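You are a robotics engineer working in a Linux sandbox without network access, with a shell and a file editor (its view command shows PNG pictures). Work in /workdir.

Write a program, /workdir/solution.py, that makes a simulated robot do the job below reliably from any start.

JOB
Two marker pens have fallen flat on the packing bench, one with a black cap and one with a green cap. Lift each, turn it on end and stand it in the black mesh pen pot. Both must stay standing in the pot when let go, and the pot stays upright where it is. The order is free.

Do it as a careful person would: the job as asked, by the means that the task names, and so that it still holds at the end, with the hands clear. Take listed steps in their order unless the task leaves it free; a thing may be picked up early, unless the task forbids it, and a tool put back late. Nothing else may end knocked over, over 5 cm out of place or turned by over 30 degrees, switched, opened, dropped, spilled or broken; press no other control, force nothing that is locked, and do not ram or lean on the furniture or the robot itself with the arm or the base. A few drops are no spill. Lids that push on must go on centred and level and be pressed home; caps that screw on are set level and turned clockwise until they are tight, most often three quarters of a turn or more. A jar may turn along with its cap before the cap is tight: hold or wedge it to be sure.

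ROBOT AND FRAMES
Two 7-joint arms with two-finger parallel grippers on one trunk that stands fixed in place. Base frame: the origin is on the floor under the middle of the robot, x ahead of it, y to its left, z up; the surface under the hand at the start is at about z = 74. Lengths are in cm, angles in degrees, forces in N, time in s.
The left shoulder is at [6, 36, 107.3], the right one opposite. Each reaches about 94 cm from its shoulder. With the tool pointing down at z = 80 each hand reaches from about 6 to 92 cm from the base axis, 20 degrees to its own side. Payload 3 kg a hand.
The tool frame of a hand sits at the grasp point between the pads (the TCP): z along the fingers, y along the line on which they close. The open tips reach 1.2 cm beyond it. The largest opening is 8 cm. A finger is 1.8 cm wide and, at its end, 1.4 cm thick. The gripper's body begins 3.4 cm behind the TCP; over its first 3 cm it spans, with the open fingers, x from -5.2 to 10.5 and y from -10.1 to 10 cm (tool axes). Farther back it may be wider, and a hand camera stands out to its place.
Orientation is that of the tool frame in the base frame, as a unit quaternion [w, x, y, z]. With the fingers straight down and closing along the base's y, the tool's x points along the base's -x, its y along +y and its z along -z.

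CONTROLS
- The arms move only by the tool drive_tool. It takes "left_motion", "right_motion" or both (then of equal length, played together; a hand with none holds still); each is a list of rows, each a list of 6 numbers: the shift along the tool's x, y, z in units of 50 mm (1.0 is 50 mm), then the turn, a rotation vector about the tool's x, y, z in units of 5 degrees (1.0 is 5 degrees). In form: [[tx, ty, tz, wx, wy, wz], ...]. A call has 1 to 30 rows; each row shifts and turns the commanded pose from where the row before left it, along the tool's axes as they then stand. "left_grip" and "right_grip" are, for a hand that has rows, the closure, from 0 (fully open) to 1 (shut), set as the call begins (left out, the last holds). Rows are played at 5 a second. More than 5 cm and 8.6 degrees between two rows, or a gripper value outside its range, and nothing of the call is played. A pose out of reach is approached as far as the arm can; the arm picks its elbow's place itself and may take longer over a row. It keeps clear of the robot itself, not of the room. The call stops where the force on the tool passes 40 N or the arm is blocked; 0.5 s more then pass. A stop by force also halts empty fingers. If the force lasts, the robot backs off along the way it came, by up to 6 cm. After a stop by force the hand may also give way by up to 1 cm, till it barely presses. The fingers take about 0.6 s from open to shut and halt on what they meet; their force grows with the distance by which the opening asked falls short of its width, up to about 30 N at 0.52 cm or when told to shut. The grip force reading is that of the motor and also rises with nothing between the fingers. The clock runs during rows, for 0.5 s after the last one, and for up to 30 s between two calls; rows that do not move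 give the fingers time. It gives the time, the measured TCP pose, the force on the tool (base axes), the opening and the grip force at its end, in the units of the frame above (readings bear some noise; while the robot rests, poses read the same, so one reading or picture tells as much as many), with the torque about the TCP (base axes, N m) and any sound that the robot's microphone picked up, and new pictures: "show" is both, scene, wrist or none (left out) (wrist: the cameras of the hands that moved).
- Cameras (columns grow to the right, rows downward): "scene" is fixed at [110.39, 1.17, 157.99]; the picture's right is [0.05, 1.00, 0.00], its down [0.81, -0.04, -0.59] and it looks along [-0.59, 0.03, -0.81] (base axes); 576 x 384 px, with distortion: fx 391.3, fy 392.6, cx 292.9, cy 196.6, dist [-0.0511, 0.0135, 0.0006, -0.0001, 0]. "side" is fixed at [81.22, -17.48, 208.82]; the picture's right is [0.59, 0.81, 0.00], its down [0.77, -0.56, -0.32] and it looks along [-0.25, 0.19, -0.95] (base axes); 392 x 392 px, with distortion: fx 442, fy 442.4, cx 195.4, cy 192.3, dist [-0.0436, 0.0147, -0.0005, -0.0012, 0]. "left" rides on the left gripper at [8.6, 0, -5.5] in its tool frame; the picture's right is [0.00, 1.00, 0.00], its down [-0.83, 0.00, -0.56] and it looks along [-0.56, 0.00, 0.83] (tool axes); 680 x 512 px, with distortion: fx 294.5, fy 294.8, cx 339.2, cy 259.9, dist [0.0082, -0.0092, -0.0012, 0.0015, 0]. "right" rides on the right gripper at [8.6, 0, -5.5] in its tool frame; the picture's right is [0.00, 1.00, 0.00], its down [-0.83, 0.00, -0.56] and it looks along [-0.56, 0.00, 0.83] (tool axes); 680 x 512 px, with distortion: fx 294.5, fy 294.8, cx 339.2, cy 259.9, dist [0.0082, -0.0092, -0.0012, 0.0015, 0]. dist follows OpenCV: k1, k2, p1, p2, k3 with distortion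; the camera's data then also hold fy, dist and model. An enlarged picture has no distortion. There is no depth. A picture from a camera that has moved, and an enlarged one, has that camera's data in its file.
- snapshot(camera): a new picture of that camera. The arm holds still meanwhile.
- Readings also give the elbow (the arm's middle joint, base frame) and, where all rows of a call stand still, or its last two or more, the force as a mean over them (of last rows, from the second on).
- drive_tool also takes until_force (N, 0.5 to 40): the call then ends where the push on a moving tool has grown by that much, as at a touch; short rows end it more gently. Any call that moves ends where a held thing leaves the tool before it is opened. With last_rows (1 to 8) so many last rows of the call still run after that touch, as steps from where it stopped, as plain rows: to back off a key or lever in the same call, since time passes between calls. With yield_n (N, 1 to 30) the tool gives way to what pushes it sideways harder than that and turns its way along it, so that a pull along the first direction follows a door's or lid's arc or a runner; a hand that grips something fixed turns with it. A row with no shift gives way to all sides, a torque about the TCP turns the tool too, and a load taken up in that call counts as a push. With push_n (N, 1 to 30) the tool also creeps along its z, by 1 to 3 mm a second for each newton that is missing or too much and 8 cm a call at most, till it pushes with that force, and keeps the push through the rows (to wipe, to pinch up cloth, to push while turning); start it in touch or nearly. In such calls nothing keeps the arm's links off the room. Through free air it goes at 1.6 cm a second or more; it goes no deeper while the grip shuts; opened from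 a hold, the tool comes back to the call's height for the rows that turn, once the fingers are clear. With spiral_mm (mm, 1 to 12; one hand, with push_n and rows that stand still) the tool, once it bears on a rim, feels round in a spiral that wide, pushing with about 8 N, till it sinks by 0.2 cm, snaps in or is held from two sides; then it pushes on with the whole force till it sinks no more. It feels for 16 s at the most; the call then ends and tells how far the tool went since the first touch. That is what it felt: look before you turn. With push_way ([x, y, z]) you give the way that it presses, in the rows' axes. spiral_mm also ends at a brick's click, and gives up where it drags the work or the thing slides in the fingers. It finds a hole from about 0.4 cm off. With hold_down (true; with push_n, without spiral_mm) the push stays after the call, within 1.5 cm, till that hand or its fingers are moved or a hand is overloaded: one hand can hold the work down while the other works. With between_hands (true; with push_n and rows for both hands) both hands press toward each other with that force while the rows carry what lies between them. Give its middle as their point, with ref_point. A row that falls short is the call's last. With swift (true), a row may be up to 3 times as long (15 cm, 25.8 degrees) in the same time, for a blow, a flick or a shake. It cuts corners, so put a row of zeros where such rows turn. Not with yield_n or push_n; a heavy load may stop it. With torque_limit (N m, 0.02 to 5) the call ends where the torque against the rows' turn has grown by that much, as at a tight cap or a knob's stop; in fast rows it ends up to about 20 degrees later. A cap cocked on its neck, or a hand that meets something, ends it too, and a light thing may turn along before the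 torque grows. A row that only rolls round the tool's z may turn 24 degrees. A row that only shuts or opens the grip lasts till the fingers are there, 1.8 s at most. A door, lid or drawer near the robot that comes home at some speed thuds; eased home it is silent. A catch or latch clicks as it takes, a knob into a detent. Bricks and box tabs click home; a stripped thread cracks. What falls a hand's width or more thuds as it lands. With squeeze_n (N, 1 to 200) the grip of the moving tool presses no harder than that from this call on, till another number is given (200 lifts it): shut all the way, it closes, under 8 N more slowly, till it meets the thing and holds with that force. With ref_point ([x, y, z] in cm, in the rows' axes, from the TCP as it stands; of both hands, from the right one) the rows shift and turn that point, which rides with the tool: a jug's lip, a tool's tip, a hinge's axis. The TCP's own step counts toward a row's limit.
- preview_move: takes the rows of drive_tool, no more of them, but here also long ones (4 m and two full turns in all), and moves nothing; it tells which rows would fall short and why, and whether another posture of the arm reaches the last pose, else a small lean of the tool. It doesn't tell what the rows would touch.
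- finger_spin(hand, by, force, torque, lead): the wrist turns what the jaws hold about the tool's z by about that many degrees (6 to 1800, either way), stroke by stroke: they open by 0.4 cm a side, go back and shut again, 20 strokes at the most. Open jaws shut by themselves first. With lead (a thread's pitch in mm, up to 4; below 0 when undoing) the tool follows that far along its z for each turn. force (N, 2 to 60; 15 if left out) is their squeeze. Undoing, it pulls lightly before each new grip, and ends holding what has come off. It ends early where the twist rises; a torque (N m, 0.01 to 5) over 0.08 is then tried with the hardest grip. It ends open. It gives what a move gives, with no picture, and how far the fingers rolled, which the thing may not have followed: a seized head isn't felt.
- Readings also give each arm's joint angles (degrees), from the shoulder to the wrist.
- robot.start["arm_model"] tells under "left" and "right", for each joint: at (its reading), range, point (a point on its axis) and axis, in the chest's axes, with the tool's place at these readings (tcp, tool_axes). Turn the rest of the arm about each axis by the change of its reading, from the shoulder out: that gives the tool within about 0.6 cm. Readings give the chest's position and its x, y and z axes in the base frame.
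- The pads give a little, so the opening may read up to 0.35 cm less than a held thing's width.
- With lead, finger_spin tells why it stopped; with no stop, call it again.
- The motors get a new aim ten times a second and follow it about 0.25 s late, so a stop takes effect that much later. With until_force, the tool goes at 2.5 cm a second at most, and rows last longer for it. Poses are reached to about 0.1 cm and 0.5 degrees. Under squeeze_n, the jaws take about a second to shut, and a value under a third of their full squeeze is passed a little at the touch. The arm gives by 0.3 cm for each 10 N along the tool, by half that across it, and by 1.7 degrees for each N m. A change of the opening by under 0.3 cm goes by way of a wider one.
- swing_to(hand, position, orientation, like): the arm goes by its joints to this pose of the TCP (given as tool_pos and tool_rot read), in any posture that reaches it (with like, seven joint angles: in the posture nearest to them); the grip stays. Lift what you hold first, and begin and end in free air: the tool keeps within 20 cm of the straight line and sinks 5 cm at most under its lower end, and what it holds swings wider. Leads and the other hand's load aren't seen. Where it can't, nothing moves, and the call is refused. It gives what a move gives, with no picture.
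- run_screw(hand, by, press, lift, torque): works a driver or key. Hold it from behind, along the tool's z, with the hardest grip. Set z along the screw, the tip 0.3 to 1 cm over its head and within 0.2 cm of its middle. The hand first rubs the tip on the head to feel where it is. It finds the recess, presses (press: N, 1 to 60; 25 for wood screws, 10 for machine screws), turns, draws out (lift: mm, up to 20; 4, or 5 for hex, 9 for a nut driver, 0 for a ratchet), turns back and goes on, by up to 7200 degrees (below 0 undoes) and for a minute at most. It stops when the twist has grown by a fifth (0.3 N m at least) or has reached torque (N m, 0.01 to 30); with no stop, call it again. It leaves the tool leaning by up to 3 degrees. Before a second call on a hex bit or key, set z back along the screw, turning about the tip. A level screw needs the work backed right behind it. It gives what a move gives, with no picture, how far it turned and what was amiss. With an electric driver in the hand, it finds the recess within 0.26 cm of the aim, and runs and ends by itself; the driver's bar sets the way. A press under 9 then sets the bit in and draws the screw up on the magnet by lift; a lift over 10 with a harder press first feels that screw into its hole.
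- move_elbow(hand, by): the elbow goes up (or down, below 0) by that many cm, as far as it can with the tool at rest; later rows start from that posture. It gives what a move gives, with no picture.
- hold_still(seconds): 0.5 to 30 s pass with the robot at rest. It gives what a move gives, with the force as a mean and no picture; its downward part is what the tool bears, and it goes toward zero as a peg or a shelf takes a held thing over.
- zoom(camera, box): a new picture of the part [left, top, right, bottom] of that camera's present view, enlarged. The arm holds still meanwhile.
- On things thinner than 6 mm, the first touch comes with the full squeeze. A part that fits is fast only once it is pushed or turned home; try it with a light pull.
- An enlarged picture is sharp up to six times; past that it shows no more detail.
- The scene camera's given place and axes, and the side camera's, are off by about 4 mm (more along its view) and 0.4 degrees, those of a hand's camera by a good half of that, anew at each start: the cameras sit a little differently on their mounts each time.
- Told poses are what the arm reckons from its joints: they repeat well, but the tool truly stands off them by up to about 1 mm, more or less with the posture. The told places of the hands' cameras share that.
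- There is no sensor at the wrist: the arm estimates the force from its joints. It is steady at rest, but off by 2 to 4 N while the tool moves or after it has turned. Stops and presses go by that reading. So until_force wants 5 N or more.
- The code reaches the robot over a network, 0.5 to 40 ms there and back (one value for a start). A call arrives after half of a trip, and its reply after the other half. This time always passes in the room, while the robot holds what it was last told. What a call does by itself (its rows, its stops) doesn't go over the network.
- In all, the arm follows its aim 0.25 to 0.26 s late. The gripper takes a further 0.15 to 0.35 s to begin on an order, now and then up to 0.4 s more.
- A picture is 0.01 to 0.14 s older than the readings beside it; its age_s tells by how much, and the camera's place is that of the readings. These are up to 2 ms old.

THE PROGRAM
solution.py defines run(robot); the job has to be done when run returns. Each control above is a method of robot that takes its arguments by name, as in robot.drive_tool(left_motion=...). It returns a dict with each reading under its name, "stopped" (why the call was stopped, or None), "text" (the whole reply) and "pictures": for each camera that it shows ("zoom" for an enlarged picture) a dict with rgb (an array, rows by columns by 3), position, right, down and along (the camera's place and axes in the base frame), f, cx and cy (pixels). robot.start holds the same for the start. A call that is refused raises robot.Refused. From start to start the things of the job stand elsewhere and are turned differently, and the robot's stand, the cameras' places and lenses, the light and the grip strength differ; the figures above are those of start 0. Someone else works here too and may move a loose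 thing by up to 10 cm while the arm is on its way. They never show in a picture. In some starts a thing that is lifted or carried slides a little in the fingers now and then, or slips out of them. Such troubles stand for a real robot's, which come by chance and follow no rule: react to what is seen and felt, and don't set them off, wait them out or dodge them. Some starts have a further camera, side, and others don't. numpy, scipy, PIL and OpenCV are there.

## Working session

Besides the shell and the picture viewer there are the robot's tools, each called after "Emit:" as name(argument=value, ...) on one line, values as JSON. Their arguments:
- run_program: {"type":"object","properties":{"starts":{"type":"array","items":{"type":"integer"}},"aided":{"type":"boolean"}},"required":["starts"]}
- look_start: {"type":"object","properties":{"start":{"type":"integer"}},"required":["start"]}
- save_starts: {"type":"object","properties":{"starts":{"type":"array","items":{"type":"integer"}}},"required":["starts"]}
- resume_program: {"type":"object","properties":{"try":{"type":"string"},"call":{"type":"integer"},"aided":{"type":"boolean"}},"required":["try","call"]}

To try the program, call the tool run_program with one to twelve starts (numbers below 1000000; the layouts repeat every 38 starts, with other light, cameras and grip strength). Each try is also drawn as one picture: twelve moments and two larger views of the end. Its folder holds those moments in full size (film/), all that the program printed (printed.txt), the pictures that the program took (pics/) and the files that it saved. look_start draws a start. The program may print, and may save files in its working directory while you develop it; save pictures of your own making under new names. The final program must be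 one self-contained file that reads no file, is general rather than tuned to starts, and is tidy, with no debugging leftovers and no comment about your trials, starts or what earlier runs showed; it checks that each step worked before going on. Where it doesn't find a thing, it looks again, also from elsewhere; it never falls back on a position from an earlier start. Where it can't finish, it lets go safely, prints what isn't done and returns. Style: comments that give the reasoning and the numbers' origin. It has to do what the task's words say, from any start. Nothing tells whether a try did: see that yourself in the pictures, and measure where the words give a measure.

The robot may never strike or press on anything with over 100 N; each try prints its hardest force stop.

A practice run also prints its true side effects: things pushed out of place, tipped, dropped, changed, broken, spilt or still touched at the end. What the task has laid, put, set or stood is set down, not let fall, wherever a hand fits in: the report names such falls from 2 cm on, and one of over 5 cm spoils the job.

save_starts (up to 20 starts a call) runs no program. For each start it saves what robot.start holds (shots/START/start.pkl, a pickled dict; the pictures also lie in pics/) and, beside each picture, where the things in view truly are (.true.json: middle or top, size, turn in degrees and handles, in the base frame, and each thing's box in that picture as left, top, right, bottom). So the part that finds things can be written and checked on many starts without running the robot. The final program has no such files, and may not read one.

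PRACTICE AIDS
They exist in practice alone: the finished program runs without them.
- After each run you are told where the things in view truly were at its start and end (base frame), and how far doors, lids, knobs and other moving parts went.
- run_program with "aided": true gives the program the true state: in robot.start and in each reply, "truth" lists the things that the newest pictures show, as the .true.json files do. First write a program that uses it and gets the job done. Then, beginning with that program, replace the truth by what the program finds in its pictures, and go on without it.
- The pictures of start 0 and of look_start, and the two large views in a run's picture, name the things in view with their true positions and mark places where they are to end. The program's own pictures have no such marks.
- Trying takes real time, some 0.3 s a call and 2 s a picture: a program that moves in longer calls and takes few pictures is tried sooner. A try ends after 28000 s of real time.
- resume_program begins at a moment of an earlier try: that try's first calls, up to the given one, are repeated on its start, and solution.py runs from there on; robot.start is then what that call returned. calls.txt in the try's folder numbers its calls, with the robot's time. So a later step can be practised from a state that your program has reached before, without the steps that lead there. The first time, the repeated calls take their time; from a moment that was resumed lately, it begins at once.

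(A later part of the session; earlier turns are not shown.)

```bash
cd /workdir && cat dev/src/a_head.py dev/src/b_view.py dev/src/c_find.py
```

```text
"""Stand two fallen marker pens in the mesh pen pot.

A pen is gripped near one end with the hand leaning back from it. Tipping the
hand through a right angle then turns the pen on end, with the fingers high
enough on it to set it on the pot's floor, and with both pen and pot in view of
the hand's camera. A pen that no arm can take straight to the pot in that way
is first laid down in a better place. Every step is checked by sight; after a
miss or a drop the pen is looked for afresh.

Lengths are in cm and angles in degrees, in the base frame unless said otherwise.
"""
from collections import namedtuple
from contextlib import suppress
from copy import copy
from functools import cache, partial
from itertools import chain, product

import cv2
import numpy as np
from scipy.spatial import cKDTree
from scipy.spatial.transform import Rotation

# ---------------------------------------------------------------- the things

BENCH = 74.0                    # height of the bench top, as given

# The markers' and the pot's sizes, measured in enlarged pictures. Places on a
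# pen count from its middle towards the cap.
PEN_HALF = 6.75
PLUG_END = -5.95                # a short coloured plug, then the white barrel
CAP_START = 1.9
BARREL_R, CAP_R, CAP_TIP_R = 0.84, 0.9, 0.67
POT_R, POT_INNER_R = 4.0, 3.7
POT_FLOOR, POT_RIM = BENCH + 0.4, BENCH + 9.8
RIM_BAND = 0.6                  # height of the solid band round the mouth

COLOURS = ("green", "black")
UP = np.array([0.0, 0.0, 1.0])


# ------------------------------------------------------------------ geometry

def norm(v):
    return np.sqrt(np.einsum("...i,...i", v, v))


def unit(v):
    return v / np.maximum(norm(v), 1e-9)[..., None]


def wrap(angle):
    return (angle + 180.0) % 360.0 - 180.0


def heading(yaw, rise=0.0):
    """Unit vector(s) at a compass angle, raised by an angle from the level."""
    yaw, rise = np.broadcast_arrays(np.radians(yaw), np.radians(rise))
    return np.stack([np.cos(yaw) * np.cos(rise), np.sin(yaw) * np.cos(rise), np.sin(rise)], -1)


def bearing(v):
    return np.degrees(np.arctan2(v[..., 1], v[..., 0]))


def grid(*axes):
    """Every combination of the given values, one to a row."""
    return np.stack(np.meshgrid(*axes, indexing="ij"), -1).reshape(-1, len(axes)).astype(float)


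def at_height(v, z):
    """Points or poses with another z."""
    return np.concatenate([v[..., :2], z + 0 * v[..., :1], v[..., 3:]], -1)


def shifted(pose, by):
    return pose + np.r_[by, 0, 0, 0]


# A pose is [x, y, z, yaw, pitch, roll]. With all angles zero the fingers point
# down and the camera looks ahead; pitch swings the fingers towards the yaw's
# heading. The yaw is not wrapped, so it also tells how the wrist is wound.
FINGERS_DOWN = np.diag([-1.0, 1.0, -1.0])


def axes_of(pose):
    angles = np.asarray(pose)[..., 3:] * [1, -1, 1]
    return Rotation.from_euler("ZYX", angles, degrees=True).as_matrix() @ FINGERS_DOWN


def pose_of(position, axes, near_yaw):
    yaw, pitch, roll = Rotation.from_matrix(axes @ FINGERS_DOWN).as_euler("ZYX", degrees=True)
    return np.r_[position, near_yaw + wrap(yaw - near_yaw), -pitch, roll]


def placed(points, poses):
    """Points in tool axes, put into the base frame at one pose or at each of many."""
    return points @ axes_of(poses).mT + poses[..., None, :3]


class Pen(namedtuple("Pen", "middle axis")):
    """Where a pen is; the axis points to the cap."""

    def at(self, along):
        return self.middle + np.multiply.outer(along, self.axis)

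    def shaft(self):
        """Points half a centimetre apart down the pen's middle line."""
        return self.at(np.linspace(-PEN_HALF, PEN_HALF, 28))

    def ends(self):
        """The lower end and the upper end."""
        return sorted(self.at([-PEN_HALF, PEN_HALF]), key=lambda end: end[2])

    def skin(self, margin=0.0):
        """Points over the pen's surface, or over a sleeve round it."""
        across = np.linalg.svd(self.axis[None])[2][1:]
        ring = (CAP_R + margin) * heading(np.arange(0, 360, 30))[:, :2] @ across
        return (self.at(np.linspace(-1, 1, 28) * (PEN_HALF + margin))[:, None] + ring).reshape(-1, 3)

    def in_tool(self, pose):
        axes = axes_of(pose)
        return Pen((self.middle - pose[:3]) @ axes, self.axis @ axes)

    def in_base(self, pose):
        axes = axes_of(pose)
        return Pen(pose[:3] + axes @ self.middle, axes @ self.axis)


def pot_skin(centre, margin=0.0):
    """Points round the pot's rim and foot, or round a sleeve over it."""
    ring = np.r_[centre, 0] + (POT_INNER_R + margin) * heading(np.arange(0, 360, 5))
    return np.r_[ring + (POT_RIM + margin / 2) * UP, ring + BENCH * UP]


# ------------------------------------------------------------------ pictures

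class View:
    """A picture with its camera; what it shows is read off at points in space."""

    def __init__(self, picture):
        self.position = np.array(picture["position"], float)
        self.axes = np.array([picture["right"], picture["down"], picture["along"]], float)
        self.focal = picture["f"], picture.get("fy", picture["f"])
        self.centre = picture["cx"], picture["cy"]
        self.distortion = [float(k) for k in picture.get("dist", np.zeros(5))]
        self.rgb = np.asarray(picture["rgb"], np.float32) / 255
        self.open = np.ones(self.rgb.shape[:2], np.float32)     # 0 where something known hides the rest
        self._maps = {}

    def altered(self, **parts):
        view = copy(self)
        vars(view).update(parts, _maps={})
        return view

    def without(self, *solids):
        """This view with all left out that the convex hulls of some sets of points cover."""
        mask = self.open.copy()
        for solid in solids:
            if np.all((solid - self.position) @ self.axes[2] > 0):
                cv2.fillConvexPoly(mask, cv2.convexHull(self.project(solid).round().astype(np.int32)), 0)
        return self.altered(open=mask)

    def through_mesh(self):
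        """This view without thin dark lines: the pot's wires are some 2 pixels wide, a pen's plug 7."""
        return self.altered(rgb=cv2.morphologyEx(self.rgb, cv2.MORPH_CLOSE,
                                                 cv2.getStructuringElement(cv2.MORPH_ELLIPSE, (5, 5))))

    def grey(self, blur):
        """Red and blue alone, which make the green cap as dark as the black one."""
        return cv2.GaussianBlur((self.rgb[..., 0] + self.rgb[..., 2]) / 2, (0, 0), blur)

    def project(self, points):
        local = ((points - self.position).reshape(-1, 3) @ self.axes.T).astype(np.float32)
        depth = np.maximum(local[:, 2], 1e-3)
        # Clipping keeps the lens polynomial from folding far points back into the picture.
        x, y = np.clip(local[:, 0] / depth, -1.5, 1.5), np.clip(local[:, 1] / depth, -1.5, 1.5)
        k1, k2, p1, p2, k3 = self.distortion
        r2 = x * x + y * y
        stretch = 1 + r2 * (k1 + r2 * (k2 + r2 * k3)) + 2 * (p1 * y + p2 * x)
        pixels = np.stack([(x * stretch + p2 * r2) * self.focal[0] + self.centre[0],
                           (y * stretch + p1 * r2) * self.focal[1] + self.centre[1]], -1)
        return pixels.astype(np.float32).reshape(*np.shape(points)[:-1], 2)

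    def on_level(self, points, z):
        """Where the lines of sight through the points reach a height."""
        rays = points - self.position
        return self.position + rays * ((z - self.position[2]) / rays[:, 2])[:, None]

    @staticmethod
    def sample(image, pixels):
        """The image's channels at pixels of any shape; zero outside the picture."""
        count, width = pixels.size // 2, 4096       # OpenCV takes at most 32767 rows or columns
        padded = np.zeros(((count // width + 1) * width, 2), np.float32)
        padded[:count] = pixels.reshape(-1, 2)
        values = cv2.remap(image, padded.reshape(-1, width, 2), None, cv2.INTER_LINEAR)
        return values.reshape(len(padded), -1)[:count].reshape(*pixels.shape[:-1], values.size // len(padded))

    def tones(self, points):
        """Lightness and greenness at the points, and whether each is in sight."""
        if "tones" not in self._maps:
            # Logarithms turn shade and colour cast into offsets, which drop out of differences.
            light = np.log(self.grey(0.6) + 0.04)
            green = np.log(cv2.GaussianBlur(self.rgb[..., 1], (0, 0), 0.6) + 0.04) - light
            self._maps["tones"] = np.dstack([light, green, self.open])
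        light, green, seen = np.moveaxis(self.sample(self._maps["tones"], self.project(points)), -1, 0)
        return light, green, seen > 0.99

    def edges(self, points, tangents, outwards, blur):
        """How steeply the picture brightens outwards across an outline, less
        its slope along the outline, so that grain and mesh count for nothing."""
        if blur not in self._maps:
            gain = self.open * (blur + 1) / (self.grey(3 * blur + 3) + 0.1)
            self._maps[blur] = np.dstack(np.gradient(self.grey(blur))[::-1]) * gain[..., None]
        pixels = self.project(points)
        along = unit(self.project(points + 0.05 * tangents) - pixels)
        across = along[..., ::-1] * np.float32([1, -1])
        across *= np.sign(((self.project(points + 0.05 * outwards) - pixels) * across).sum(-1, keepdims=True))
        slope = self.sample(self._maps[blur], pixels)
        rise = (slope * across).sum(-1)
        return np.sign(rise) * np.maximum(np.abs(rise) - np.abs((slope * along).sum(-1)), 0)


def mean_where(values, seen):
    return (values * seen).sum(-1) / np.maximum(seen.sum(-1), 1e-6)


def climb(score, start, spread, rounds=8, count=160):
    """Cross-entropy search: draw around the best so far, keep the best eighth, repeat."""
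    random = np.random.default_rng(0)
    best, shape = np.array(start, float), np.diag(np.square(spread))
    for _ in range(rounds):
        trials = np.r_[[best], random.multivariate_normal(best, shape, count)]
        elite = trials[np.argsort(-score(trials))[:count // 8]]
        shape = 0.1 * shape + 0.9 * (elite - best).T @ (elite - best) / len(elite)
        best = np.average(elite, axis=0, weights=np.arange(len(elite), 0, -1) ** 2)
    return best


def edge_points(views, middle, known):
    """Places in space of the sharp edges round a point, by stereo between
    views of one hand's camera. Each edge in the last view gets the height at
    which the other views show the same edge. Known solids are left out."""
    cell, level = 0.12, BENCH + 5       # about one pixel, on a plane half as high as the things
    ticks = np.arange(-25, 25, cell)    # half a pen, the hand, and some to spare
    plan = (grid(ticks, ticks, [0]) + at_height(middle, level)).reshape(len(ticks), len(ticks), 3)
    slopes = []
    for view in views:
        light, _, seen = view.tones(plan)
        seen = cv2.erode(seen.astype(np.float32), np.ones((11, 11)))
        slopes.append(np.dstack(np.gradient(cv2.GaussianBlur(light, (0, 0), 1.0))) * seen[..., None])

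    def local(a, b):
        return cv2.blur(a[..., 0] * b[..., 0] + a[..., 1] * b[..., 1], (7, 7))

    own = slopes[-1]
    own_energy = local(own, own)
    heights = BENCH + np.arange(-1.2, 15.0, 0.3)
    matches = np.zeros((len(heights), *own_energy.shape), np.float32)
    for match, z in zip(matches, heights):
        for view, slope in zip(views[:-1], slopes[:-1]):
            # Between level planes, parallax is a shift and a scale, which two cells fix.
            cells = (view.on_level(views[-1].on_level(plan[0, :2], z), level) - plan[0, 0]) / cell
            scale = cells[1, 1] - cells[0, 1]
            other = cv2.warpAffine(slope, np.array([[scale, 0, cells[0, 1]], [0, scale, cells[0, 0]]]), match.shape,
                                   flags=cv2.INTER_LINEAR | cv2.WARP_INVERSE_MAP)
            # Steel changes its brightness with the viewpoint, so a change of contrast counts only in part.
            energy = local(other, other)
            likeness = local(own, other) / (0.7 * np.sqrt(np.abs(own_energy * energy)) + 0.15 * (own_energy + energy) + 1e-5)
            # A view in which the edge is hidden, or stands before something else, has no veto.
            match += np.maximum(likeness, 0.3) / (len(views) - 1)
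    steepness = norm(own)
    crest = steepness > np.maximum(0.6 * cv2.dilate(steepness, np.ones((7, 7))), 0.015)    # grain slopes less
    sharp = steepness > 1.25 * norm(cv2.GaussianBlur(own, (0, 0), 2.5))     # a shadow's edge is soft already
    keep = crest & sharp & (matches.max(0) > 0.68) & views[-1].without(*known).tones(plan)[2]
    points = views[-1].on_level(plan[keep], heights[matches.argmax(0)[keep]])
    # Stray matches stand alone, while a true edge has dozens of points to the centimetre.
    points = points[cKDTree(points).query_ball_point(points, 1.0, return_length=True) >= 20]
    return np.unique(np.round(points / 0.4), axis=0) * 0.4


# ------------------------------------------------------------- finding a pen

def pen_frame(view, middle, axis):
    """For pens seen from a camera: the way to the camera and the way across,
    both square to the axis, and the camera's distance from the axis."""
    to_eye = view.position - middle
    to_eye = to_eye - (to_eye * axis).sum(-1, keepdims=True) * axis
    facing = unit(to_eye)
    return facing, np.cross(axis, facing), np.maximum(norm(to_eye), 1.5)


def in_frame(coefficients, *directions):
    """Points or vectors given by their parts along three directions, for each of many frames."""
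    return coefficients @ np.stack(directions, 1)


# Spots on and round a pen as (along, across, towards the camera). Those on it
# keep off the middle line, where the print and the highlight are.
PEN_SPOTS = {
    "barrel": grid([-5.3, -3.8, -0.5, 1.1], [-0.35, 0.35], [0.75]),
    "cap": grid([2.4, 4.2, 6.0], [-0.35, 0.35], [0.75]),
    "plug": grid([-6.35], [-0.3, 0.3], [0.75]),
    "round": np.r_[grid([2.8, 5.6, -6.3], [-2.1, 2.1], [0]), [[8.2, 0, 0], [-8.2, 0, 0]]],
}


def pen_pattern(colour, view, middle, axis):
    """How well each of many pens matches the picture's tones, up to 1: a dark
    plug, a white barrel and a dark cap of the right colour, with room round them."""
    facing, across, _ = pen_frame(view, middle, axis)
    light, green, seen = {}, {}, {}
    for part, spots in PEN_SPOTS.items():
        light[part], green[part], seen[part] = view.tones(middle[:, None] + in_frame(spots, axis, across, facing))

    def share(part, difference, enough):
        return mean_where(np.clip(difference / enough, -1, 1), seen[part])

    white, ink = (mean_where(light[part], seen[part])[:, None] for part in ("barrel", "cap"))
    # Against the barrel, a green cap is greener by about 0.7 and a black one by 0.
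    tint = green["cap"] - mean_where(green["barrel"], seen["barrel"])[:, None] - 0.22
    tests = np.array([share("barrel", light["barrel"] - ink, 0.8),
                      share("cap", white - light["cap"], 0.8),
                      share("plug", white - light["plug"], 0.5) + 0.6 * ~seen["plug"].any(1),
                      share("cap", tint if colour == "green" else -tint, 0.12),
                      0.5 + 0.5 * share("round", np.abs(light["round"] - ink) - 0.3, 0.3)])
    return (tests.mean(0) + tests.min(0)) / 2 * (seen["cap"].any(1) & seen["barrel"].any(1))


def standing_pattern(colour, view, middle, axis):
    """The same for pens in the pot. Much of them may be hidden, but never the
    upper end, which must show as a patch of ink among lighter things."""
    tops = (middle + (PEN_HALF - 0.4) * axis * np.sign(axis[:, 2:]))[:, None]
    ring = heading(np.arange(0, 360, 30))[:, :2] @ view.axes[:2]
    light, green, seen = view.tones(tops + 0.45 * ring[::2])
    light_round, green_round = np.median(view.tones(tops + 1.25 * ring)[:2], axis=2, keepdims=True)
    tint = green - green_round
    ink = tint / 0.3 if colour == "green" else (light_round - light) / 0.6 * (tint < 0.2)
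    return 0.6 * (np.clip(ink, 0, 1) * seen).mean(1) ** 2 + 0.4 * np.maximum(pen_pattern(colour, view, middle, axis), 0)


def pen_outline(view, middle, axis, blur):
    """How sharply the picture shows each pen's flanks, colour changes and ends."""
    facing, across, distance = pen_frame(view, middle, axis)
    stations, hands = grid(np.linspace(-6.4, 5.4, 12), [-1, 1]).T
    radius = np.where(stations < CAP_START, BARREL_R, CAP_R)
    graze = radius / distance[:, None]      # from near by, the flanks seen lie short of the widest place
    outwards = in_frame(np.stack([0 * graze, hands * np.sqrt(1 - graze ** 2), graze], -1), axis, across, facing)
    points = middle[:, None] + stations[:, None] * axis[:, None] + radius[:, None] * outwards
    flanks = np.abs(view.edges(points, axis[:, None], outwards, blur))

    rings = []
    turns = np.radians([-45, -22, 0, 22, 45])[:, None]
    eye_along = ((view.position - middle) * axis).sum(-1)
    for station, radius, is_end in ((PLUG_END, BARREL_R, False), (CAP_START, BARREL_R, False),
                                    (-PEN_HALF, BARREL_R, True), (PEN_HALF, CAP_TIP_R, True)):
        # Where an end's face is in sight, its far half forms the outline.
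        half = np.where(is_end & (eye_along / station > 1), -1, 1)[:, None, None] * facing[:, None]
        points = (middle + station * axis)[:, None] + radius * (np.cos(turns) * half + np.sin(turns) * across[:, None])
        rise = view.edges(points, np.cos(turns) * across[:, None] - np.sin(turns) * half,
                          -np.sign(station) * axis[:, None], blur)
        rings.append(np.abs(rise) if is_end else np.maximum(rise, 0))
    # The root lets many fair edges outweigh a few strong ones.
    return np.sqrt(np.concatenate([flanks, *rings], 1)).mean(1)


def pen_score(view, middle, axis, pattern, blur):
    """About 1 for a pen in plain sight; a chance likeness scores up to 0.7."""
    return pen_outline(view, middle, axis, blur) + 0.5 * pattern(view, middle, axis)


def fit_pen(views, pattern, pen, spread, blurs=(3.0, 1.0)):
    """Refine a pen's place; also returns its score. The spread is how far off it
    may be: along, across and upwards in cm, then sideways and upwards in degrees."""
    level = unit(np.cross(pen.axis, views[-1].position - pen.middle if abs(pen.axis[2]) > 0.5 else UP))
    frame = np.array([pen.axis, level, np.cross(level, pen.axis)])

    def unpack(x):
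        return pen.middle + x[:, :3] @ frame, unit(pen.axis + np.radians(x[:, 3:]) @ frame[1:])

    def score(x, blur):
        # The views that show the pen best count most; in others it may be hidden or end on.
        scores = np.sort([pen_score(view, *unpack(x), pattern, blur) for view in views], 0)
        return np.average(scores, axis=0, weights=np.arange(1, len(views) + 1) ** 2)

    best, spread = np.zeros(5), np.array(spread, float)
    for blur in blurs:
        best = climb(lambda x: score(x, blur), best, spread)
        spread = spread * 0.4
    middle, axis = unpack(best[None])
    return Pen(middle[0], axis[0]), score(best[None], blurs[-1])[0]


def pens_at(views, places, axes):
    """The middles and axes of the pens worth a closer look, of all whose cap
    begins at one of the places and points along one of the axes."""
    # Where white barrel meets dark cap there is a strong step in lightness.
    step = 0
    for view in views:
        light, _, seen = view.tones(places[:, None] + grid([-0.6, 0, 0.6], [-0.6, 0, 0.6]) @ view.axes[:2])
        step = step + (np.ptp(light, axis=1) > 0.6) * seen.all(1) - 0.4 * seen.all(1)
    places = places[step > 0]
    # Three dark and three white spots down the pen weed out nearly all the rest.
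    stations = np.array([-6.4, 2.7, 5.6, -5.0, -2.2, 0.8]) - CAP_START
    rough = np.zeros((len(axes), len(places)), np.float32)
    for view in views:
        skin = places + 0.7 * unit(view.position - places)
        for total, axis in zip(rough, axes):
            light, _, seen = view.tones(skin + stations[:, None, None] * axis)
            white = light[3:].min(0)
            total += np.clip(white - light[1:3].max(0), 0, 0.8) * (1 + np.clip(white - light[0], 0, 0.5)) * seen.all(0)
    rough *= places[:, 2] - CAP_START * axes[:, 2:] - PEN_HALF * np.abs(axes[:, 2:]) > BENCH - 0.3
    axis, place = np.unravel_index(np.argsort(-rough, None)[:20000], rough.shape)
    return places[place] - CAP_START * axes[axis], axes[axis]


def pens_in_pot(pot):
    """The middles and axes of all the ways in which a pen can stand in the pot."""
    spots = grid(np.arange(-3, 3.1, 0.5), np.arange(-3, 3.1, 0.5), [0])
    spots = spots[norm(spots) < POT_INNER_R - 0.5] + np.r_[pot, 0]
    foot, at_rim = np.repeat(spots + POT_FLOOR * UP, len(spots), 0), np.tile(spots + POT_RIM * UP, (len(spots), 1))
    upwards = unit(at_rim - foot)
    middle = foot + PEN_HALF * upwards + CAP_R * norm(upwards[:, :2])[:, None] * UP     # it leans on its foot's edge
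    return np.r_[middle, middle], np.r_[upwards, -upwards]


def search_pen(views, pattern, middle, axis, wanted):
    """The likeliest few of many pens, each unlike the others."""
    score = sum(np.maximum(pattern(view, middle, axis), 0) ** 3 for view in views)
    found = []
    while len(found) < wanted and np.any(score > 0.1):
        found.append(Pen(middle[score.argmax()], axis[score.argmax()]))
        score[norm(middle - found[-1].middle) + PEN_HALF * norm(axis - found[-1].axis) < 3] = 0
    return found


def directions(step):
    """Directions all round, about a step apart."""
    count = int(41253 / step ** 2)      # square degrees in a sphere, spread by the golden angle
    return heading(137.508 * np.arange(count), np.degrees(np.arcsin(np.linspace(-1, 1, count))))


CENTRED = 8.0                               # pictures of a place show well what is this near to it
LEVEL = heading(np.arange(0, 360, 7.5))
SURE_LOOSE, SURE_STANDING = 0.75, 0.6       # midway between the scores of pens and of chance likenesses


def stands_in(pen, pot):
    """Whether a pen's foot is on the pot's floor and its top over the rim."""
    foot, top = pen.ends()
    return pot is not None and norm(foot[:2] - pot) < POT_INNER_R and foot[2] < POT_FLOOR + 2 and top[2] > POT_RIM


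def can_be(pen, pot, others):
    """Whether a pen keeps out of the bench, the pot's wall and other pens, within the error of a fit."""
    shaft = pen.shaft()
    in_wall = pot is not None and np.any((np.abs(norm(shaft[:, :2] - pot) - POT_R) < 0.3) & (shaft[:, 2] < POT_RIM - 0.5))
    in_other = any(norm(shaft[:, None] - other.shaft()).min() < 1.0 for other in others)
    return shaft[:, 2].min() > BENCH - 0.4 and not in_wall and not in_other


def see_pen(views, colour, place, pot, others, anyhow):
    """The pen of a colour near a place, or None: flat on the bench or standing
    in the pot, or failing that, if asked, lying anyhow on anything."""
    def sightings(views, pattern, pens, sure):
        pattern = partial(pattern, colour)
        fits = [fit_pen(views, pattern, pen, [0.3, 0.4, 0.4, 3, 3]) for pen in search_pen(views, pattern, *pens, 3)]
        return [(score - sure, pen) for pen, score in fits if score > sure and can_be(pen, pot, others)]

    def loose(heights, axes):
        ticks = np.arange(-16, 16, 0.6)
        return sightings(views, pen_pattern, pens_at(views, grid(ticks, ticks, heights) + np.r_[place, BENCH], axes), SURE_LOOSE)

    found = loose([CAP_R], LEVEL)
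    if pot is not None and norm(pot - place) < CENTRED:
        in_pot = sightings([view.through_mesh() for view in views], standing_pattern, pens_in_pot(pot), SURE_STANDING)
        found += [(margin, pen) for margin, pen in in_pot if stands_in(pen, pot)]
    if anyhow and not found:
        found = loose(np.arange(1, 11.2, 0.7), directions(9))
    if not found:
        return None
    pen = max(found, key=lambda sighting: sighting[0])[1]
    if pen.ends()[1][2] > BENCH + CAP_R + 0.8:
        return pen
    # It lies flat, and the bench's height is known better than the pictures tell it.
    return Pen(views[-1].on_level(pen.middle[None], BENCH + CAP_R)[0], heading(bearing(pen.axis)))


def fit_held_pen(view, pose, colour, held):
    """Where a pen sits in the fingers now (tool axes), and its score. It may have
    slid and swung between the pads; other shifts are mere errors of the grip."""
    away = unit(held.middle - held.axis * (held.middle @ held.axis))

    def unpack(x):
        turn = Rotation.from_rotvec(x[:, 1:2] * [0, 1, 0], degrees=True)
        return turn.apply(held.at(x[:, 0]) + x[:, 2:] @ [away, [0, 1, 0]]), turn.apply(held.axis)

    def score(x, blur):
        middle, axis = unpack(x)
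        seen = pen_score(view, placed(middle, pose), axis @ axes_of(pose).T, partial(pen_pattern, colour), blur)
        # One picture tells little of depth, so small swings and errors are favoured.
        return seen - 0.01 * np.sqrt(np.hypot(x[:, 1], 2)) - 0.2 * norm(x[:, 2:]) ** 2

    trials = grid(np.arange(-3.6, 3.7, 0.3), np.arange(-90, 31, 3), [0], [0])
    best = trials[score(trials, 5.0).argmax()]
    for blur, spread in ((5.0, 0.2), (1.5, 0.08)):
        best = climb(lambda x: score(x, blur), best, spread * np.array([1, 12, 1, 1]))
    middle, axis = unpack(best[None])
    return Pen(middle[0], axis[0]), score(best[None], 1.5)[0]


# ----------------------------------------------------------- finding the pot

SURE_POT = 0.27         # the pot's outline scores 0.35 to 0.55, other things up to 0.2


def pot_pattern(view, centres):
    """How well a pot at each place matches the picture's tones, up to 1: a dark
    rim round a lighter mouth, over a dark floor, with lighter ground on both sides."""
    centres = np.c_[centres, np.zeros(len(centres))]
    near = unit((view.position - centres) * [1, 1, 0])

    def ring(radius, z, turns):
        """Lightness round the pot; turn 0 is nearest to the camera."""
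        spots = radius * heading(turns) + z * UP
        return view.tones(centres[:, None] + in_frame(spots, near, np.cross(UP, near), UP + 0 * near))[::2]

    def darker(inner, outer, enough):
        seen = inner[1] & outer[1]
        return mean_where(np.clip((outer[0] - inner[0]) / enough, -1, 1), seen) * (seen.mean(1) > 0.4)

    far, front = np.linspace(80, 280, 11), np.linspace(-90, 90, 7)
    rim = ring(3.85, POT_RIM - 0.2, far)
    tests = np.array([darker(rim, ring(4.9, POT_RIM + 0.3, far), 0.6),
                      darker(rim, ring(2.7, POT_RIM - 0.7, far), 0.3),
                      darker(ring(3.0, POT_FLOOR, front), ring(5.2, BENCH, front), 0.6)])
    return (tests.mean(0) + tests.min(0)) / 2


def pot_outline(view, centres, blur):
    """How sharply the picture shows the edges of the rim and the foot of a pot at each place."""
    centres = np.c_[centres, np.zeros(len(centres))]
    near = bearing(view.position - centres.mean(0))
    far, front = np.linspace(80, 280, 24), np.linspace(-70, 70, 12)
    rises = []
    for radius, z, turns, outwards in ((POT_R, POT_RIM - 0.1, far, 1),
                                       (POT_INNER_R, POT_RIM - RIM_BAND, far[3:-3:2], -1),
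                                       (POT_INNER_R, POT_RIM - 0.1, front, -1),
                                       (POT_R, POT_RIM - RIM_BAND, front, 1),
                                       (POT_R - 0.1, BENCH + 0.1, front, 1)):
        spokes = heading(near + turns)
        rises.append(view.edges(centres[:, None] + radius * spokes + z * UP, np.cross(UP, spokes), outwards * spokes, blur))
    return np.sqrt(np.maximum(np.concatenate(rises, 1), 0)).mean(1)


def fit_pot(views, centre, spread, blurs=(3.0, 1.0)):
    """Refine the pot's place; also returns how sharply the views show it there."""
    def score(centres, blur):
        return np.mean([pot_outline(view, centres, blur) for view in views], 0)

    for blur in blurs:
        centre = climb(lambda x: score(x, blur), centre, [spread, spread], rounds=4, count=64)
        spread *= 0.4
    return centre, score(centre[None], blurs[-1])[0]


def search_pot(views, places, wanted):
    """The likeliest few of the places."""
    score = sum(np.maximum(pot_pattern(view, places), 0) ** 3 for view in views)
    found = []
    while len(found) < wanted and np.any(score > 0.05):
        found.append(places[score.argmax()])
        score[norm(places - found[-1]) < 5] = 0
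    return found
```

```bash
cd /workdir && cat dev/src/d_hand.py dev/src/e_arm.py dev/src/f_plan.py
```

```text
# ------------------------------------------------------------ the hand's bulk

def box(low, high):
    """Points at most 1 cm apart over the faces of a box."""
    points = grid(*(np.linspace(a, b, int(np.ceil(b - a)) + 1) for a, b in zip(low, high)))
    return points[(np.isclose(points, low) | np.isclose(points, high)).any(1)]


# In tool axes, from the robot's description and from pictures of the hand.
PALM = box([-2.0, -10.2, -10.4], [2.0, 10.2, -3.4])
HAND = np.concatenate([
    PALM,
    box([-5.3, -1.6, -8.3], [-3.0, 1.6, -4.5]),                             # block on the palm's back
    box([-4.5, -4.5, -17.0], [4.5, 4.5, -11.0]),                            # wrist
    box([-1.3] * 3, [1.3] * 3) @ Rotation.from_euler("y", 34, degrees=True).as_matrix() + [9.3, 0, -6.6],   # camera
    np.linspace([2.5, 0, -9.0], [8.0, 0, -6.7], 7),                         # its stalk
])
TIP_Z, TIP_HALF_WIDTH = 1.2, 0.9


def fingers(gap):
    """The two fingers: each a tip 1.4 thick on a shank that bows outwards."""
    one = np.r_[box([-TIP_HALF_WIDTH, 0, -0.7], [TIP_HALF_WIDTH, 1.4, TIP_Z]), box([-1.0, 1.4, -3.4], [1.0, 2.7, -2.0])]
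    one[:, 1] += gap / 2
    return one, one * [1, -1, 1]


def hand_view(picture, pose, gap, offset=np.zeros(3)):
    """A hand camera's picture, with its place corrected and the hand's own parts left out."""
    view = View(picture)
    view.position += axes_of(pose) @ offset
    palm_face = grid([-1.3, 1.3], [-10, 10], [-3.4, -5.0])      # its rounded edge hides less than PALM would
    return view.without(*(placed(part, pose) for part in (*fingers(gap), palm_face)))


# Edges of one dark finger pad that the hand's camera sees, with y from the pad's face.
PAD_EDGES = np.array([[[0.88, 0.1, 0.85], [0.88, 0.9, 0.85]], [[0.88, 0.97, 0.8], [0.88, 0.97, -0.63]],
                      [[0.88, 0.96, -0.63], [0.88, 0.2, -0.63]], [[0.88, 0.9, -0.63], [-0.88, 0.9, -0.63]],
                      [[-0.88, 0.9, -0.63], [-0.88, 0, -0.63]], [[-0.88, 0, -0.63], [-0.88, 0, 0]]])


def camera_offset(picture, pose, gap):
    """How far the hand's camera sits off its told place (tool axes), from where it sees the open pads."""
    view = View(picture)
    edges = PAD_EDGES + [0, gap / 2, 0]
    first, last = placed(np.r_[edges, edges * [1, -1, 1]], pose).swapaxes(0, 1)
    points = np.concatenate(np.linspace(first, last, 7)[1:-1])
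    tangents = np.tile(unit(last - first), (5, 1))

    def score(offsets, blur):
        rise = view.edges(points - offsets[:, None], tangents, np.cross(tangents, view.axes[2]), blur)
        return np.sqrt(np.abs(rise)).mean(1)

    ticks = np.linspace(-0.6, 0.6, 19)      # three times the mounting error that is given
    offsets = grid(ticks, ticks, 1.5 * ticks[::2]) @ view.axes
    return climb(lambda x: score(x, 1.0), offsets[score(offsets, 1.5).argmax()], [0.08] * 3) @ axes_of(pose)


# ------------------------------------------------------------------ the arms

SWING_Z = BENCH + 24        # a swing may sink by 5 cm and must still clear the pens in the pot
TOUCH_N = 8.0               # twice the error of the force reading
LET_GO_GAP = 3.0            # frees a pen with its clip, yet keeps the fingers narrower than the pot


class Setback(Exception):
    """A step did not work; the job goes on from a fresh look."""


class Impasse(Exception):
    """There is no step to take for now."""


class Arm:
    """One arm: what it can reach, and moves that tell whether they arrived."""

    ROW_CM, ROW_DEG = 4.8, 8.4      # just inside a row's limits of 5 cm and 8.6 degrees
    MAX_GAP = 8.0
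    STILL = [[0.0] * 6]

    def __init__(self, robot, name):
        self.robot, self.name = robot, name
        self.side = 1 if name == "left" else -1
        self.readings = robot.start
        model = robot.start["arm_model"][name]
        chest, chest_axes = np.array(robot.start["chest position"]), np.array(robot.start["chest axes"])
        self.rest, self.limits = np.array(model["at"]), np.array(model["range"])
        self.joint_points = chest + np.array(model["point"]) @ chest_axes
        self.joint_axes = unit(np.array(model["axis"]) @ chest_axes)
        self.shoulder = self.joint_points[0]
        self.rest_tcp, self.rest_axes = self.pose[:3], axes_of(self.pose)
        self.camera_offset = camera_offset(robot.start["pictures"][name], self.pose, self.gap)

    def reading(self, what):
        return np.array(self.readings[f"{self.name}_{what}"], float)

    @property
    def gap(self):
        return float(self.reading("finger_gap"))

    @property
    def holds(self):
        """Whether the fingers press on something, and not on each other."""
        return self.gap > 1.0 and self.reading("gripper_force") > 5

    @property
    def pose(self):
        q = self.reading("joint angles")
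        wound = self.side * (q[6] + q[4] - q[2] - q[0])     # the four rolling joints add up to about the yaw
        axes = Rotation.from_quat(np.roll(self.reading("tool_rot"), -1)).as_matrix()
        return pose_of(self.reading("tool_pos"), axes, wound)

    def outward(self, point):
        return bearing(point[..., :2] - self.shoulder[:2])

    def span(self, point):
        return norm(point[..., :2] - self.shoulder[:2])

    def wound(self, poses):
        """The poses with the yaws that keep the last joint nearest to the middle of its range."""
        middle = self.outward(poses) + self.side * self.limits[6].mean()
        return np.c_[poses[:, :3], middle + wrap(poses[:, 3] - middle), poses[:, 4:]]

    def view(self, reply):
        return hand_view(reply["pictures"][self.name], self.pose, self.gap, self.camera_offset)

    def look(self):
        return self.view(self.robot.snapshot(camera=self.name))

    def forward(self, q):
        """TCP, tool axes, and each joint's point and axis, for rows of joint angles."""
        turn, shift = np.tile(np.eye(3), (len(q), 1, 1)), np.zeros((len(q), 3))
        points, axes = [], []
        for point, axis, angle in zip(self.joint_points, self.joint_axes, np.radians(q - self.rest).T):
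            points.append(turn @ point + shift)
            axes.append(turn @ axis)
            turn = turn @ Rotation.from_rotvec(angle[:, None] * axis).as_matrix()
            shift = points[-1] - turn @ point
        return turn @ self.rest_tcp + shift, turn @ self.rest_axes, np.stack(points, 1), np.stack(axes, 1)

    def solve(self, poses):
        """Elbow-up joint angles for each pose, and the degrees to spare at the
        tightest joint (below 0: out of reach). Damped least squares."""
        poses = np.atleast_2d(poses)
        goal = axes_of(poses)
        low, high = self.limits.T.copy()
        low[3] = 30.0                       # the elbow is stretched straight at 27
        low[2], high[2] = -75.0, 75.0       # rolled farther, the elbow sinks towards the bench
        outward = self.outward(poses)
        q = np.tile([0.0, 25.0, 0.0, 105.0, 0.0, 50.0, 0.0], (len(poses), 1))
        q[:, 0], q[:, 6] = -self.side * outward, self.side * (poses[:, 3] - outward)
        lever = 30.0                        # cm that weigh as much as a radian
        for step in range(30):
            q = np.clip(q, low, high)
            tcp, axes, points, joint_axes = self.forward(q)
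            error = np.c_[(poses[:, :3] - tcp) / lever, Rotation.from_matrix(goal @ axes.mT).as_rotvec()]
            jacobian = np.concatenate([np.cross(joint_axes, tcp[:, None] - points) / lever, joint_axes], 2).mT
            # The spare freedom eases joints away from their stops; the last steps only converge.
            ease = np.maximum(low + 25 - q, 0) - np.maximum(q - high + 25, 0)
            ease = np.radians(ease)[..., None] * (0.3 if step < 22 else 0.0)
            gram = jacobian @ jacobian.mT + 0.003 * np.eye(6)
            change = np.degrees(ease + jacobian.mT @ np.linalg.solve(gram, error[..., None] - jacobian @ ease))[..., 0]
            q += change / np.maximum(np.abs(change).max(1, keepdims=True) / 20, 1)
        spare = np.minimum(q - low, high - q).min(1)
        return q, np.where(norm(error) < 0.004, spare, -1.0)

    def strain(self, poses):
        """A cost for each pose that grows as a joint nears its stop; infinite out of reach."""
        spare = self.solve(poses)[1]
        return np.where(spare < 2, np.inf, np.maximum(15 - spare, 0) / 10)

    @staticmethod
    def between(start, goal, cm=ROW_CM, degrees=ROW_DEG):
        """Even steps from one pose (left out) to another."""
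        fine = Rotation.from_matrix(axes_of(np.linspace(start, goal, 21)))
        turn = 20 * np.degrees((fine[1:] * fine[:-1].inv()).magnitude().max())
        steps = int(max(norm(goal[:3] - start[:3]) / cm, turn / degrees)) + 1
        return list(np.linspace(start, goal, steps + 1)[1:])

    def rows(self, waypoints, cm=ROW_CM, degrees=ROW_DEG):
        """drive_tool's rows (units of 5 cm and 5 degrees, in the tool's axes) through the waypoints."""
        path = [self.pose]
        for waypoint in waypoints:
            path += self.between(path[-1], waypoint, cm, degrees)
        path = np.array(path)
        axes = axes_of(path)
        shifts = np.einsum("nij,ni->nj", axes[:-1], np.diff(path[:, :3], axis=0))
        turns = Rotation.from_matrix(axes[:-1].mT @ axes[1:]).as_rotvec(degrees=True)
        return (np.c_[shifts, turns] / 5).tolist()

    def can_follow(self, waypoints):
        """The robot's own word on reach and on meeting itself, from the present posture."""
        try:
            reply = self.robot.preview_move(**{f"{self.name}_motion": self.rows(waypoints, 40.0, 50.0)})
        except self.robot.Refused:
            return False
        return "fall short" not in reply["text"]

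    def drive(self, rows, gap=None, **options):
        """Play rows; returns why they were stopped, or None."""
        if gap is not None:
            options[f"{self.name}_grip"] = float(np.clip(1 - gap / self.MAX_GAP, 0, 1))
        for first in range(0, len(rows), 30):
            try:
                self.readings = self.robot.drive_tool(**{f"{self.name}_motion": rows[first:first + 30]}, **options)
            except self.robot.Refused as refusal:
                return str(refusal)
            if self.readings["stopped"]:
                break
        return self.readings["stopped"]

    def is_at(self, pose, within):
        return norm(self.pose[:3] - pose[:3]) < within and norm(self.pose[3:] - pose[3:]) < 5 * within

    def move(self, *waypoints, cm=ROW_CM, within=0.6, **options):
        """Go through the waypoints; a last still row lets the arm settle for a picture."""
        stopped = self.drive(self.rows(waypoints, cm) + self.STILL, **options)
        if not self.is_at(waypoints[-1], within):
            raise Setback(stopped.split(";")[0] if stopped else f"the {self.name} hand fell short")

    def set_gap(self, gap):
        self.drive(self.STILL, gap)

    def set_down(self, pose):
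        """Lower what is held to a pose, or till it touches, and let go."""
        self.drive(self.rows([pose], cm=1.0), until_force=TOUCH_N)
        self.set_gap(LET_GO_GAP)

    def rise(self, z):
        """Straight up, as far as the arm goes."""
        if self.pose[2] < z - 1:
            self.drive(self.rows([at_height(self.pose, z)]))

    def swing(self, pose):
        """Take the empty hand to a high pose, in a fresh elbow-up posture."""
        self.rise(SWING_Z)
        orientation = np.roll(Rotation.from_matrix(axes_of(pose)).as_quat(), 1)
        try:
            self.readings = self.robot.swing_to(hand=self.name, position=pose[:3].tolist(),
                                                orientation=orientation.tolist(), like=self.solve(pose)[0][0].tolist())
        except self.robot.Refused:
            self.drive(self.rows([pose]))

    def park(self):
        """Up and back beside the shoulder, out of the other arm's way."""
        pose = np.r_[self.shoulder[:2] + [34, 12 * self.side], BENCH + 30, 0, 0, 0]
        if not self.is_at(pose, 2.0):
            self.swing(pose)


# ------------------------------------------------------------------ planning

RELAY = np.array([59.0, 0.0])   # some 65 cm from either shoulder: both hands reach it at any tilt
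AMPLE_ROOM = 1.5                # several times the error of what the hand's camera measures


class Site:
    """The obstacles round a free place on the bench. The hand comes from above,
    so all that is under a point of one counts as solid."""

    def __init__(self, place, edges, surfaces):
        # Stereo sees nothing of a plain top, so each edge is taken to have one behind it.
        edges = edges[norm(edges[:, :2] - place) < 30]
        behind = at_height(unit(edges[:, :2] - place), 0.0)
        tops = np.concatenate([*surfaces, *(edges + depth * behind for depth in (0, 1.5, 3, 4.5, 6))])
        columns = (tops[:, None] - np.arange(0, 16, 0.4)[:, None] * UP).reshape(-1, 3)
        self.tree = cKDTree(columns[columns[:, 2] > BENCH])

    def room(self, points, poses):
        """How far points in tool axes keep from all obstacles, at each of the poses."""
        limit = AMPLE_ROOM + CAP_R
        return np.minimum(self.tree.query(placed(points, poses), distance_upper_bound=limit)[0].min(-1), limit)

    def peril(self, places):
        """A cost for dropping a pen at each place: it may roll some 12 cm, and
        end against an obstacle, off the bench's near edge or beyond reach."""
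        nearest = self.tree.query(at_height(places, BENCH + 2.5))[0]
        return (np.maximum(12 - nearest, 0) + np.abs(places[:, 0] - RELAY[0])) / 8


def crowding(room):
    """A cost that grows as the room shrinks; infinite where things would touch."""
    return np.where(room < 0.25, np.inf, 3 * np.maximum(AMPLE_ROOM - room, 0) ** 2)


def grip_poses(middle, way, along, tilt):
    """Poses for gripping pens some way along from their middles, the hand
    tilted on in that same direction. The fingertips stop 0.2 cm short of the
    pen's underside."""
    yaw, rise = bearing(way), np.degrees(np.arcsin(way[:, 2]))
    tips = TIP_Z * np.cos(np.radians(tilt)) + TIP_HALF_WIDTH * np.abs(np.sin(np.radians(tilt)))
    position = middle + (along * way.T + (tips + 0.2 - CAP_R) * heading(yaw, rise + 90).T).T
    return np.c_[position, yaw, rise - tilt, 0 * yaw]


# Gripped this far from its middle, a pen reaches the pot's floor with the
# fingertips just over the rim. More tilt would bring the block on the palm's
# back down to the bench; less would hang the camera lower beside the pot.
END_GRIP, END_TILT = 4.3, 42.0


def pose_in_pot(arm, held, pot, site, pot_is_empty):
    """The best pose for setting the held pen on the pot's floor, or None."""
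    foot = max(held.ends(), key=norm)
    down = foot - held.middle
    upright = np.degrees(np.arctan2(down[0], down[2]))      # the pitch that stands the pen on end
    spots = grid(np.linspace(-2.4, 2.4, 13), np.linspace(-2.4, 2.4, 13), [0.3, 1.2])      # ahead, aside, over the floor
    spots = spots[norm(spots[:, :2]) < 2.5]
    # Let go at over 7 degrees, a pen tips. The first is to tip onto the far rim, which leaves the near half to the second.
    best_ahead, best_lean = (0.5, 10) if pot_is_empty else (-2, 4)
    shaft, tips = held.shaft(), np.concatenate(fingers(LET_GO_GAP))
    poses, costs = [], []
    for turn, lean in product((0, 25, -25, 50, -50), (-2, 4, 10)):
        yaw = arm.outward(pot) + turn
        angles = np.array([0, 0, 0, yaw, upright - lean, 0])
        feet = np.r_[pot, POT_FLOOR] + spots @ [heading(yaw), heading(yaw + 90), UP]
        trials = angles + np.c_[feet - axes_of(angles) @ foot, 0 * feet]
        # The fingers come down on the rim from above, where heights are known far better than places.
        room = np.minimum(site.room(shaft, trials) - CAP_R, 3 * site.room(tips[tips[:, 2] > 0], trials) - 0.3)
        cost = crowding(np.minimum(room, 0.7)) + 0.2 * norm(spots - [best_ahead, 0, 0]) + spots[:, 2]
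        poses.append(trials[cost.argmin()])
        costs.append(cost.min() + abs(turn) / 100 + abs(lean - best_lean) / 30)
    poses = np.array(poses)
    costs += crowding(site.room(HAND, poses)) + arm.strain(poses) + arm.strain(at_height(poses, SWING_Z + 2))
    return poses[costs.argmin()] if np.isfinite(costs.min()) else None


def pose_in_mouth(goal, held, site):
    """The pose on the way down to a goal in the pot at which the pen's foot passes the rim with the most room."""
    shifts = grid(np.linspace(-1.2, 1.2, 7), np.linspace(-1.2, 1.2, 7), [0], [0], [0], [0])
    poses = shifted(goal, (POT_RIM - POT_FLOOR - 1.5) * UP) + shifts
    return poses[np.argmax(site.room(held.shaft(), poses) - 0.2 * norm(shifts))]


def resting_places(arms, pot, site):
    """Ways to lay a pen in front of the robot, where both arms reach, each with
    the cost of taking it on to the pot with one of the given arms."""
    x, y, yaw = grid(RELAY[0] + np.arange(-4, 5, 4), RELAY[1] + np.arange(-12, 13, 6), np.arange(0, 360, 30)).T
    middle, way = np.c_[x, y, 0 * x + BENCH + CAP_R], heading(yaw)
    cost = np.full(len(x), np.inf)
    for end in (1, -1):
        poses = grip_poses(middle, end * way, END_GRIP, END_TILT)
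        # A pen may roll as it is let go, so it wants a wide berth.
        berth = Pen(middle[0], way[0]).in_tool(poses[0]).skin(2.5)[::5]
        crowd = crowding(site.room(np.r_[HAND, berth], poses))
        for arm in arms:
            wound = arm.wound(poses)
            cost = np.minimum(cost, crowd + 2 * arm.strain(wound) + np.abs(wound[:, 3] - arm.outward(pot)) / 200)
    return middle, way, cost


def pose_in_open(arm, grip, held, site, goal):
    """Where to take a pen before it is lifted high: just off the bench, and a
    little away from its edges and from obstacles, in case the pen drops."""
    lifted = shifted(grip, 3 * UP)
    poses = np.array([lifted] + [shifted(lifted, length * heading(yaw)) for length, yaw in grid([4, 8], range(0, 360, 30))])
    bulk = np.concatenate([HAND, *fingers(2 * CAP_R), held.skin()])
    room = np.min([site.room(bulk, lifted + share * (poses - lifted)) for share in (0.25, 0.5, 0.75, 1)], 0)
    middles = placed(held.middle[None], poses)[:, 0]
    cost = crowding(room) + arm.strain(poses) + site.peril(middles) + norm(poses[:, :2] - goal[:2]) / 50
    return poses[cost.argmin()]


# How to move a pen: with which arm, the pose and opening for the grip, the pen in tool axes
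# once gripped, the pose from which to rise, and the pose in which to let go, in the pot or not.
Plan = namedtuple("Plan", "arm grip gap held lifted goal into_pot")


def plan_move(arms, pen, pot, sites, pot_is_empty, failed_grips):
    """The best way to take a pen to the pot, or else to a better place; None if there is none."""
    site, pot_site, relay_site = sites
    # With a skew the jaws come down aslant over the pen and turn it as they
    # shut: a way to a pen that lies alongside something or far off.
    options = grid([1, -1], [END_GRIP, 5.2, 2.4, 0, -2.4, -4.3], [END_TILT, 33, 16, 0, -16], [0, 22, -22, 42, -42, 58, -58])
    _, along, tilt, skew = options.T
    width = 2 * (CAP_R + TIP_HALF_WIDTH * np.abs(np.sin(np.radians(skew)))) / np.cos(np.radians(skew))
    # Both jaws must meet the pen short of its end, and the palm's block must keep off it.
    sound = (np.abs(along) + width / 2 < PEN_HALF) & ((along > 2) | (tilt < END_TILT))
    (end, along, tilt, skew), gap = options[sound].T, width[sound] + 1.0
    square = grip_poses(pen.middle, end[:, None] * pen.axis, along, tilt)
    poses = square + skew[:, None] * [0, 0, 0, 1, 0, 0]
    finger_room = np.array([site.room(np.concatenate(fingers(g)), pose) for g, pose in zip(gap, poses)])
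    turned_room = np.array([site.room(pen.in_tool(a).shaft(), b) - CAP_R
                            for a, b in zip(square, poses)])
    room = np.min([finger_room, site.room(HAND, poses), np.where(skew == 0, AMPLE_ROOM, turned_room)], 0)
    room[placed(HAND, poses)[..., 2].min(1) < pen.ends()[0][2] - 0.3] = 0       # on what the pen lies on
    awkward = crowding(room) + np.abs(skew) / 12

    choices = []
    for arm in arms:
        wound = arm.wound(poses)
        cost = awkward + np.maximum(arm.strain(wound), arm.strain(at_height(wound, SWING_Z)))
        for failed_arm, failed in failed_grips:
            cost += 2.5 * (failed_arm is arm) * (norm((wound - failed) / [3, 3, 3, 30, 30, 30]) < 1)
        direct = np.abs(wound[:, 3] - arm.outward(pot)) / 200 + (along - END_GRIP) / 2 + (END_TILT - tilt) / 20
        direct[(along < END_GRIP) | (tilt < 30)] = np.inf
        relay = 3 + np.abs(along) / 10 + np.abs(tilt) / 100
        for into_pot, total in ((True, cost + direct), (False, cost + relay)):
            choices += [(total[i], i, arm, wound[i], into_pot) for i in np.flatnonzero(np.isfinite(total))]

    @cache
    def pot_goal(arm, along, tilt):
        sample = Pen(np.zeros(3), heading(0.0))
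        held = sample.in_tool(grip_poses(sample.middle, sample.axis[None], along, tilt)[0])
        return pose_in_pot(arm, held, pot, pot_site, pot_is_empty)

    @cache
    def rests():
        return resting_places([arm for arm in arms if pot_goal(arm, END_GRIP, END_TILT) is not None], pot, relay_site)

    def rest_goal(arm, along, tilt, grip):
        middle, way, cost = rests()
        goals = arm.wound(grip_poses(middle, way, along, tilt))
        cost = cost + crowding(relay_site.room(HAND, goals)) + arm.strain(goals)
        cost += np.abs(goals[:, 3] - grip[3]) / 200 + norm(goals[:, :3] - grip[:3]) / 120
        return goals[cost.argmin()] if np.isfinite(cost.min()) else None

    for _, i, arm, grip, into_pot in sorted(choices, key=lambda choice: choice[0])[:60]:
        goal = pot_goal(arm, along[i], tilt[i]) if into_pot else rest_goal(arm, along[i], tilt[i], grip)
        if goal is None:
            continue
        held = pen.in_tool(square[i])
        lifted = pose_in_open(arm, grip, held, site, goal)
        if np.isfinite(arm.strain(np.array(carry_path(lifted, goal, held, pot)))).all():
            # The jaws take half of the room that is left beside them.
            return Plan(arm, grip, gap[i] + min(finger_room[i], AMPLE_ROOM), held, lifted, goal, into_pot)
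    return None


def carry_path(start, goal, held, pot):
    """Poses that carry a pen from one pose to above another: low, so that a
    dropped pen stays near, but over the bench's things, and by the pot high
    enough for the pen to hang clear of one that stands there."""
    steps = np.array([start, *Arm.between(start, goal, cm=4.0)])
    bulk = np.concatenate([HAND, *fingers(2 * CAP_R), held.skin()])
    hang = steps[:, 2] - placed(bulk, steps)[..., 2].min(1)
    length = max(norm(end) for end in held.ends())
    outside = np.maximum(norm(steps[:, :2] - pot) - POT_R - length, 0)
    over_pot = POT_FLOOR + 2 * PEN_HALF + 1.5 + length - 0.8 * outside
    steps[:, 2] = np.max([steps[:, 2], BENCH + 10 + hang, over_pot], 0)
    return list(steps)
```

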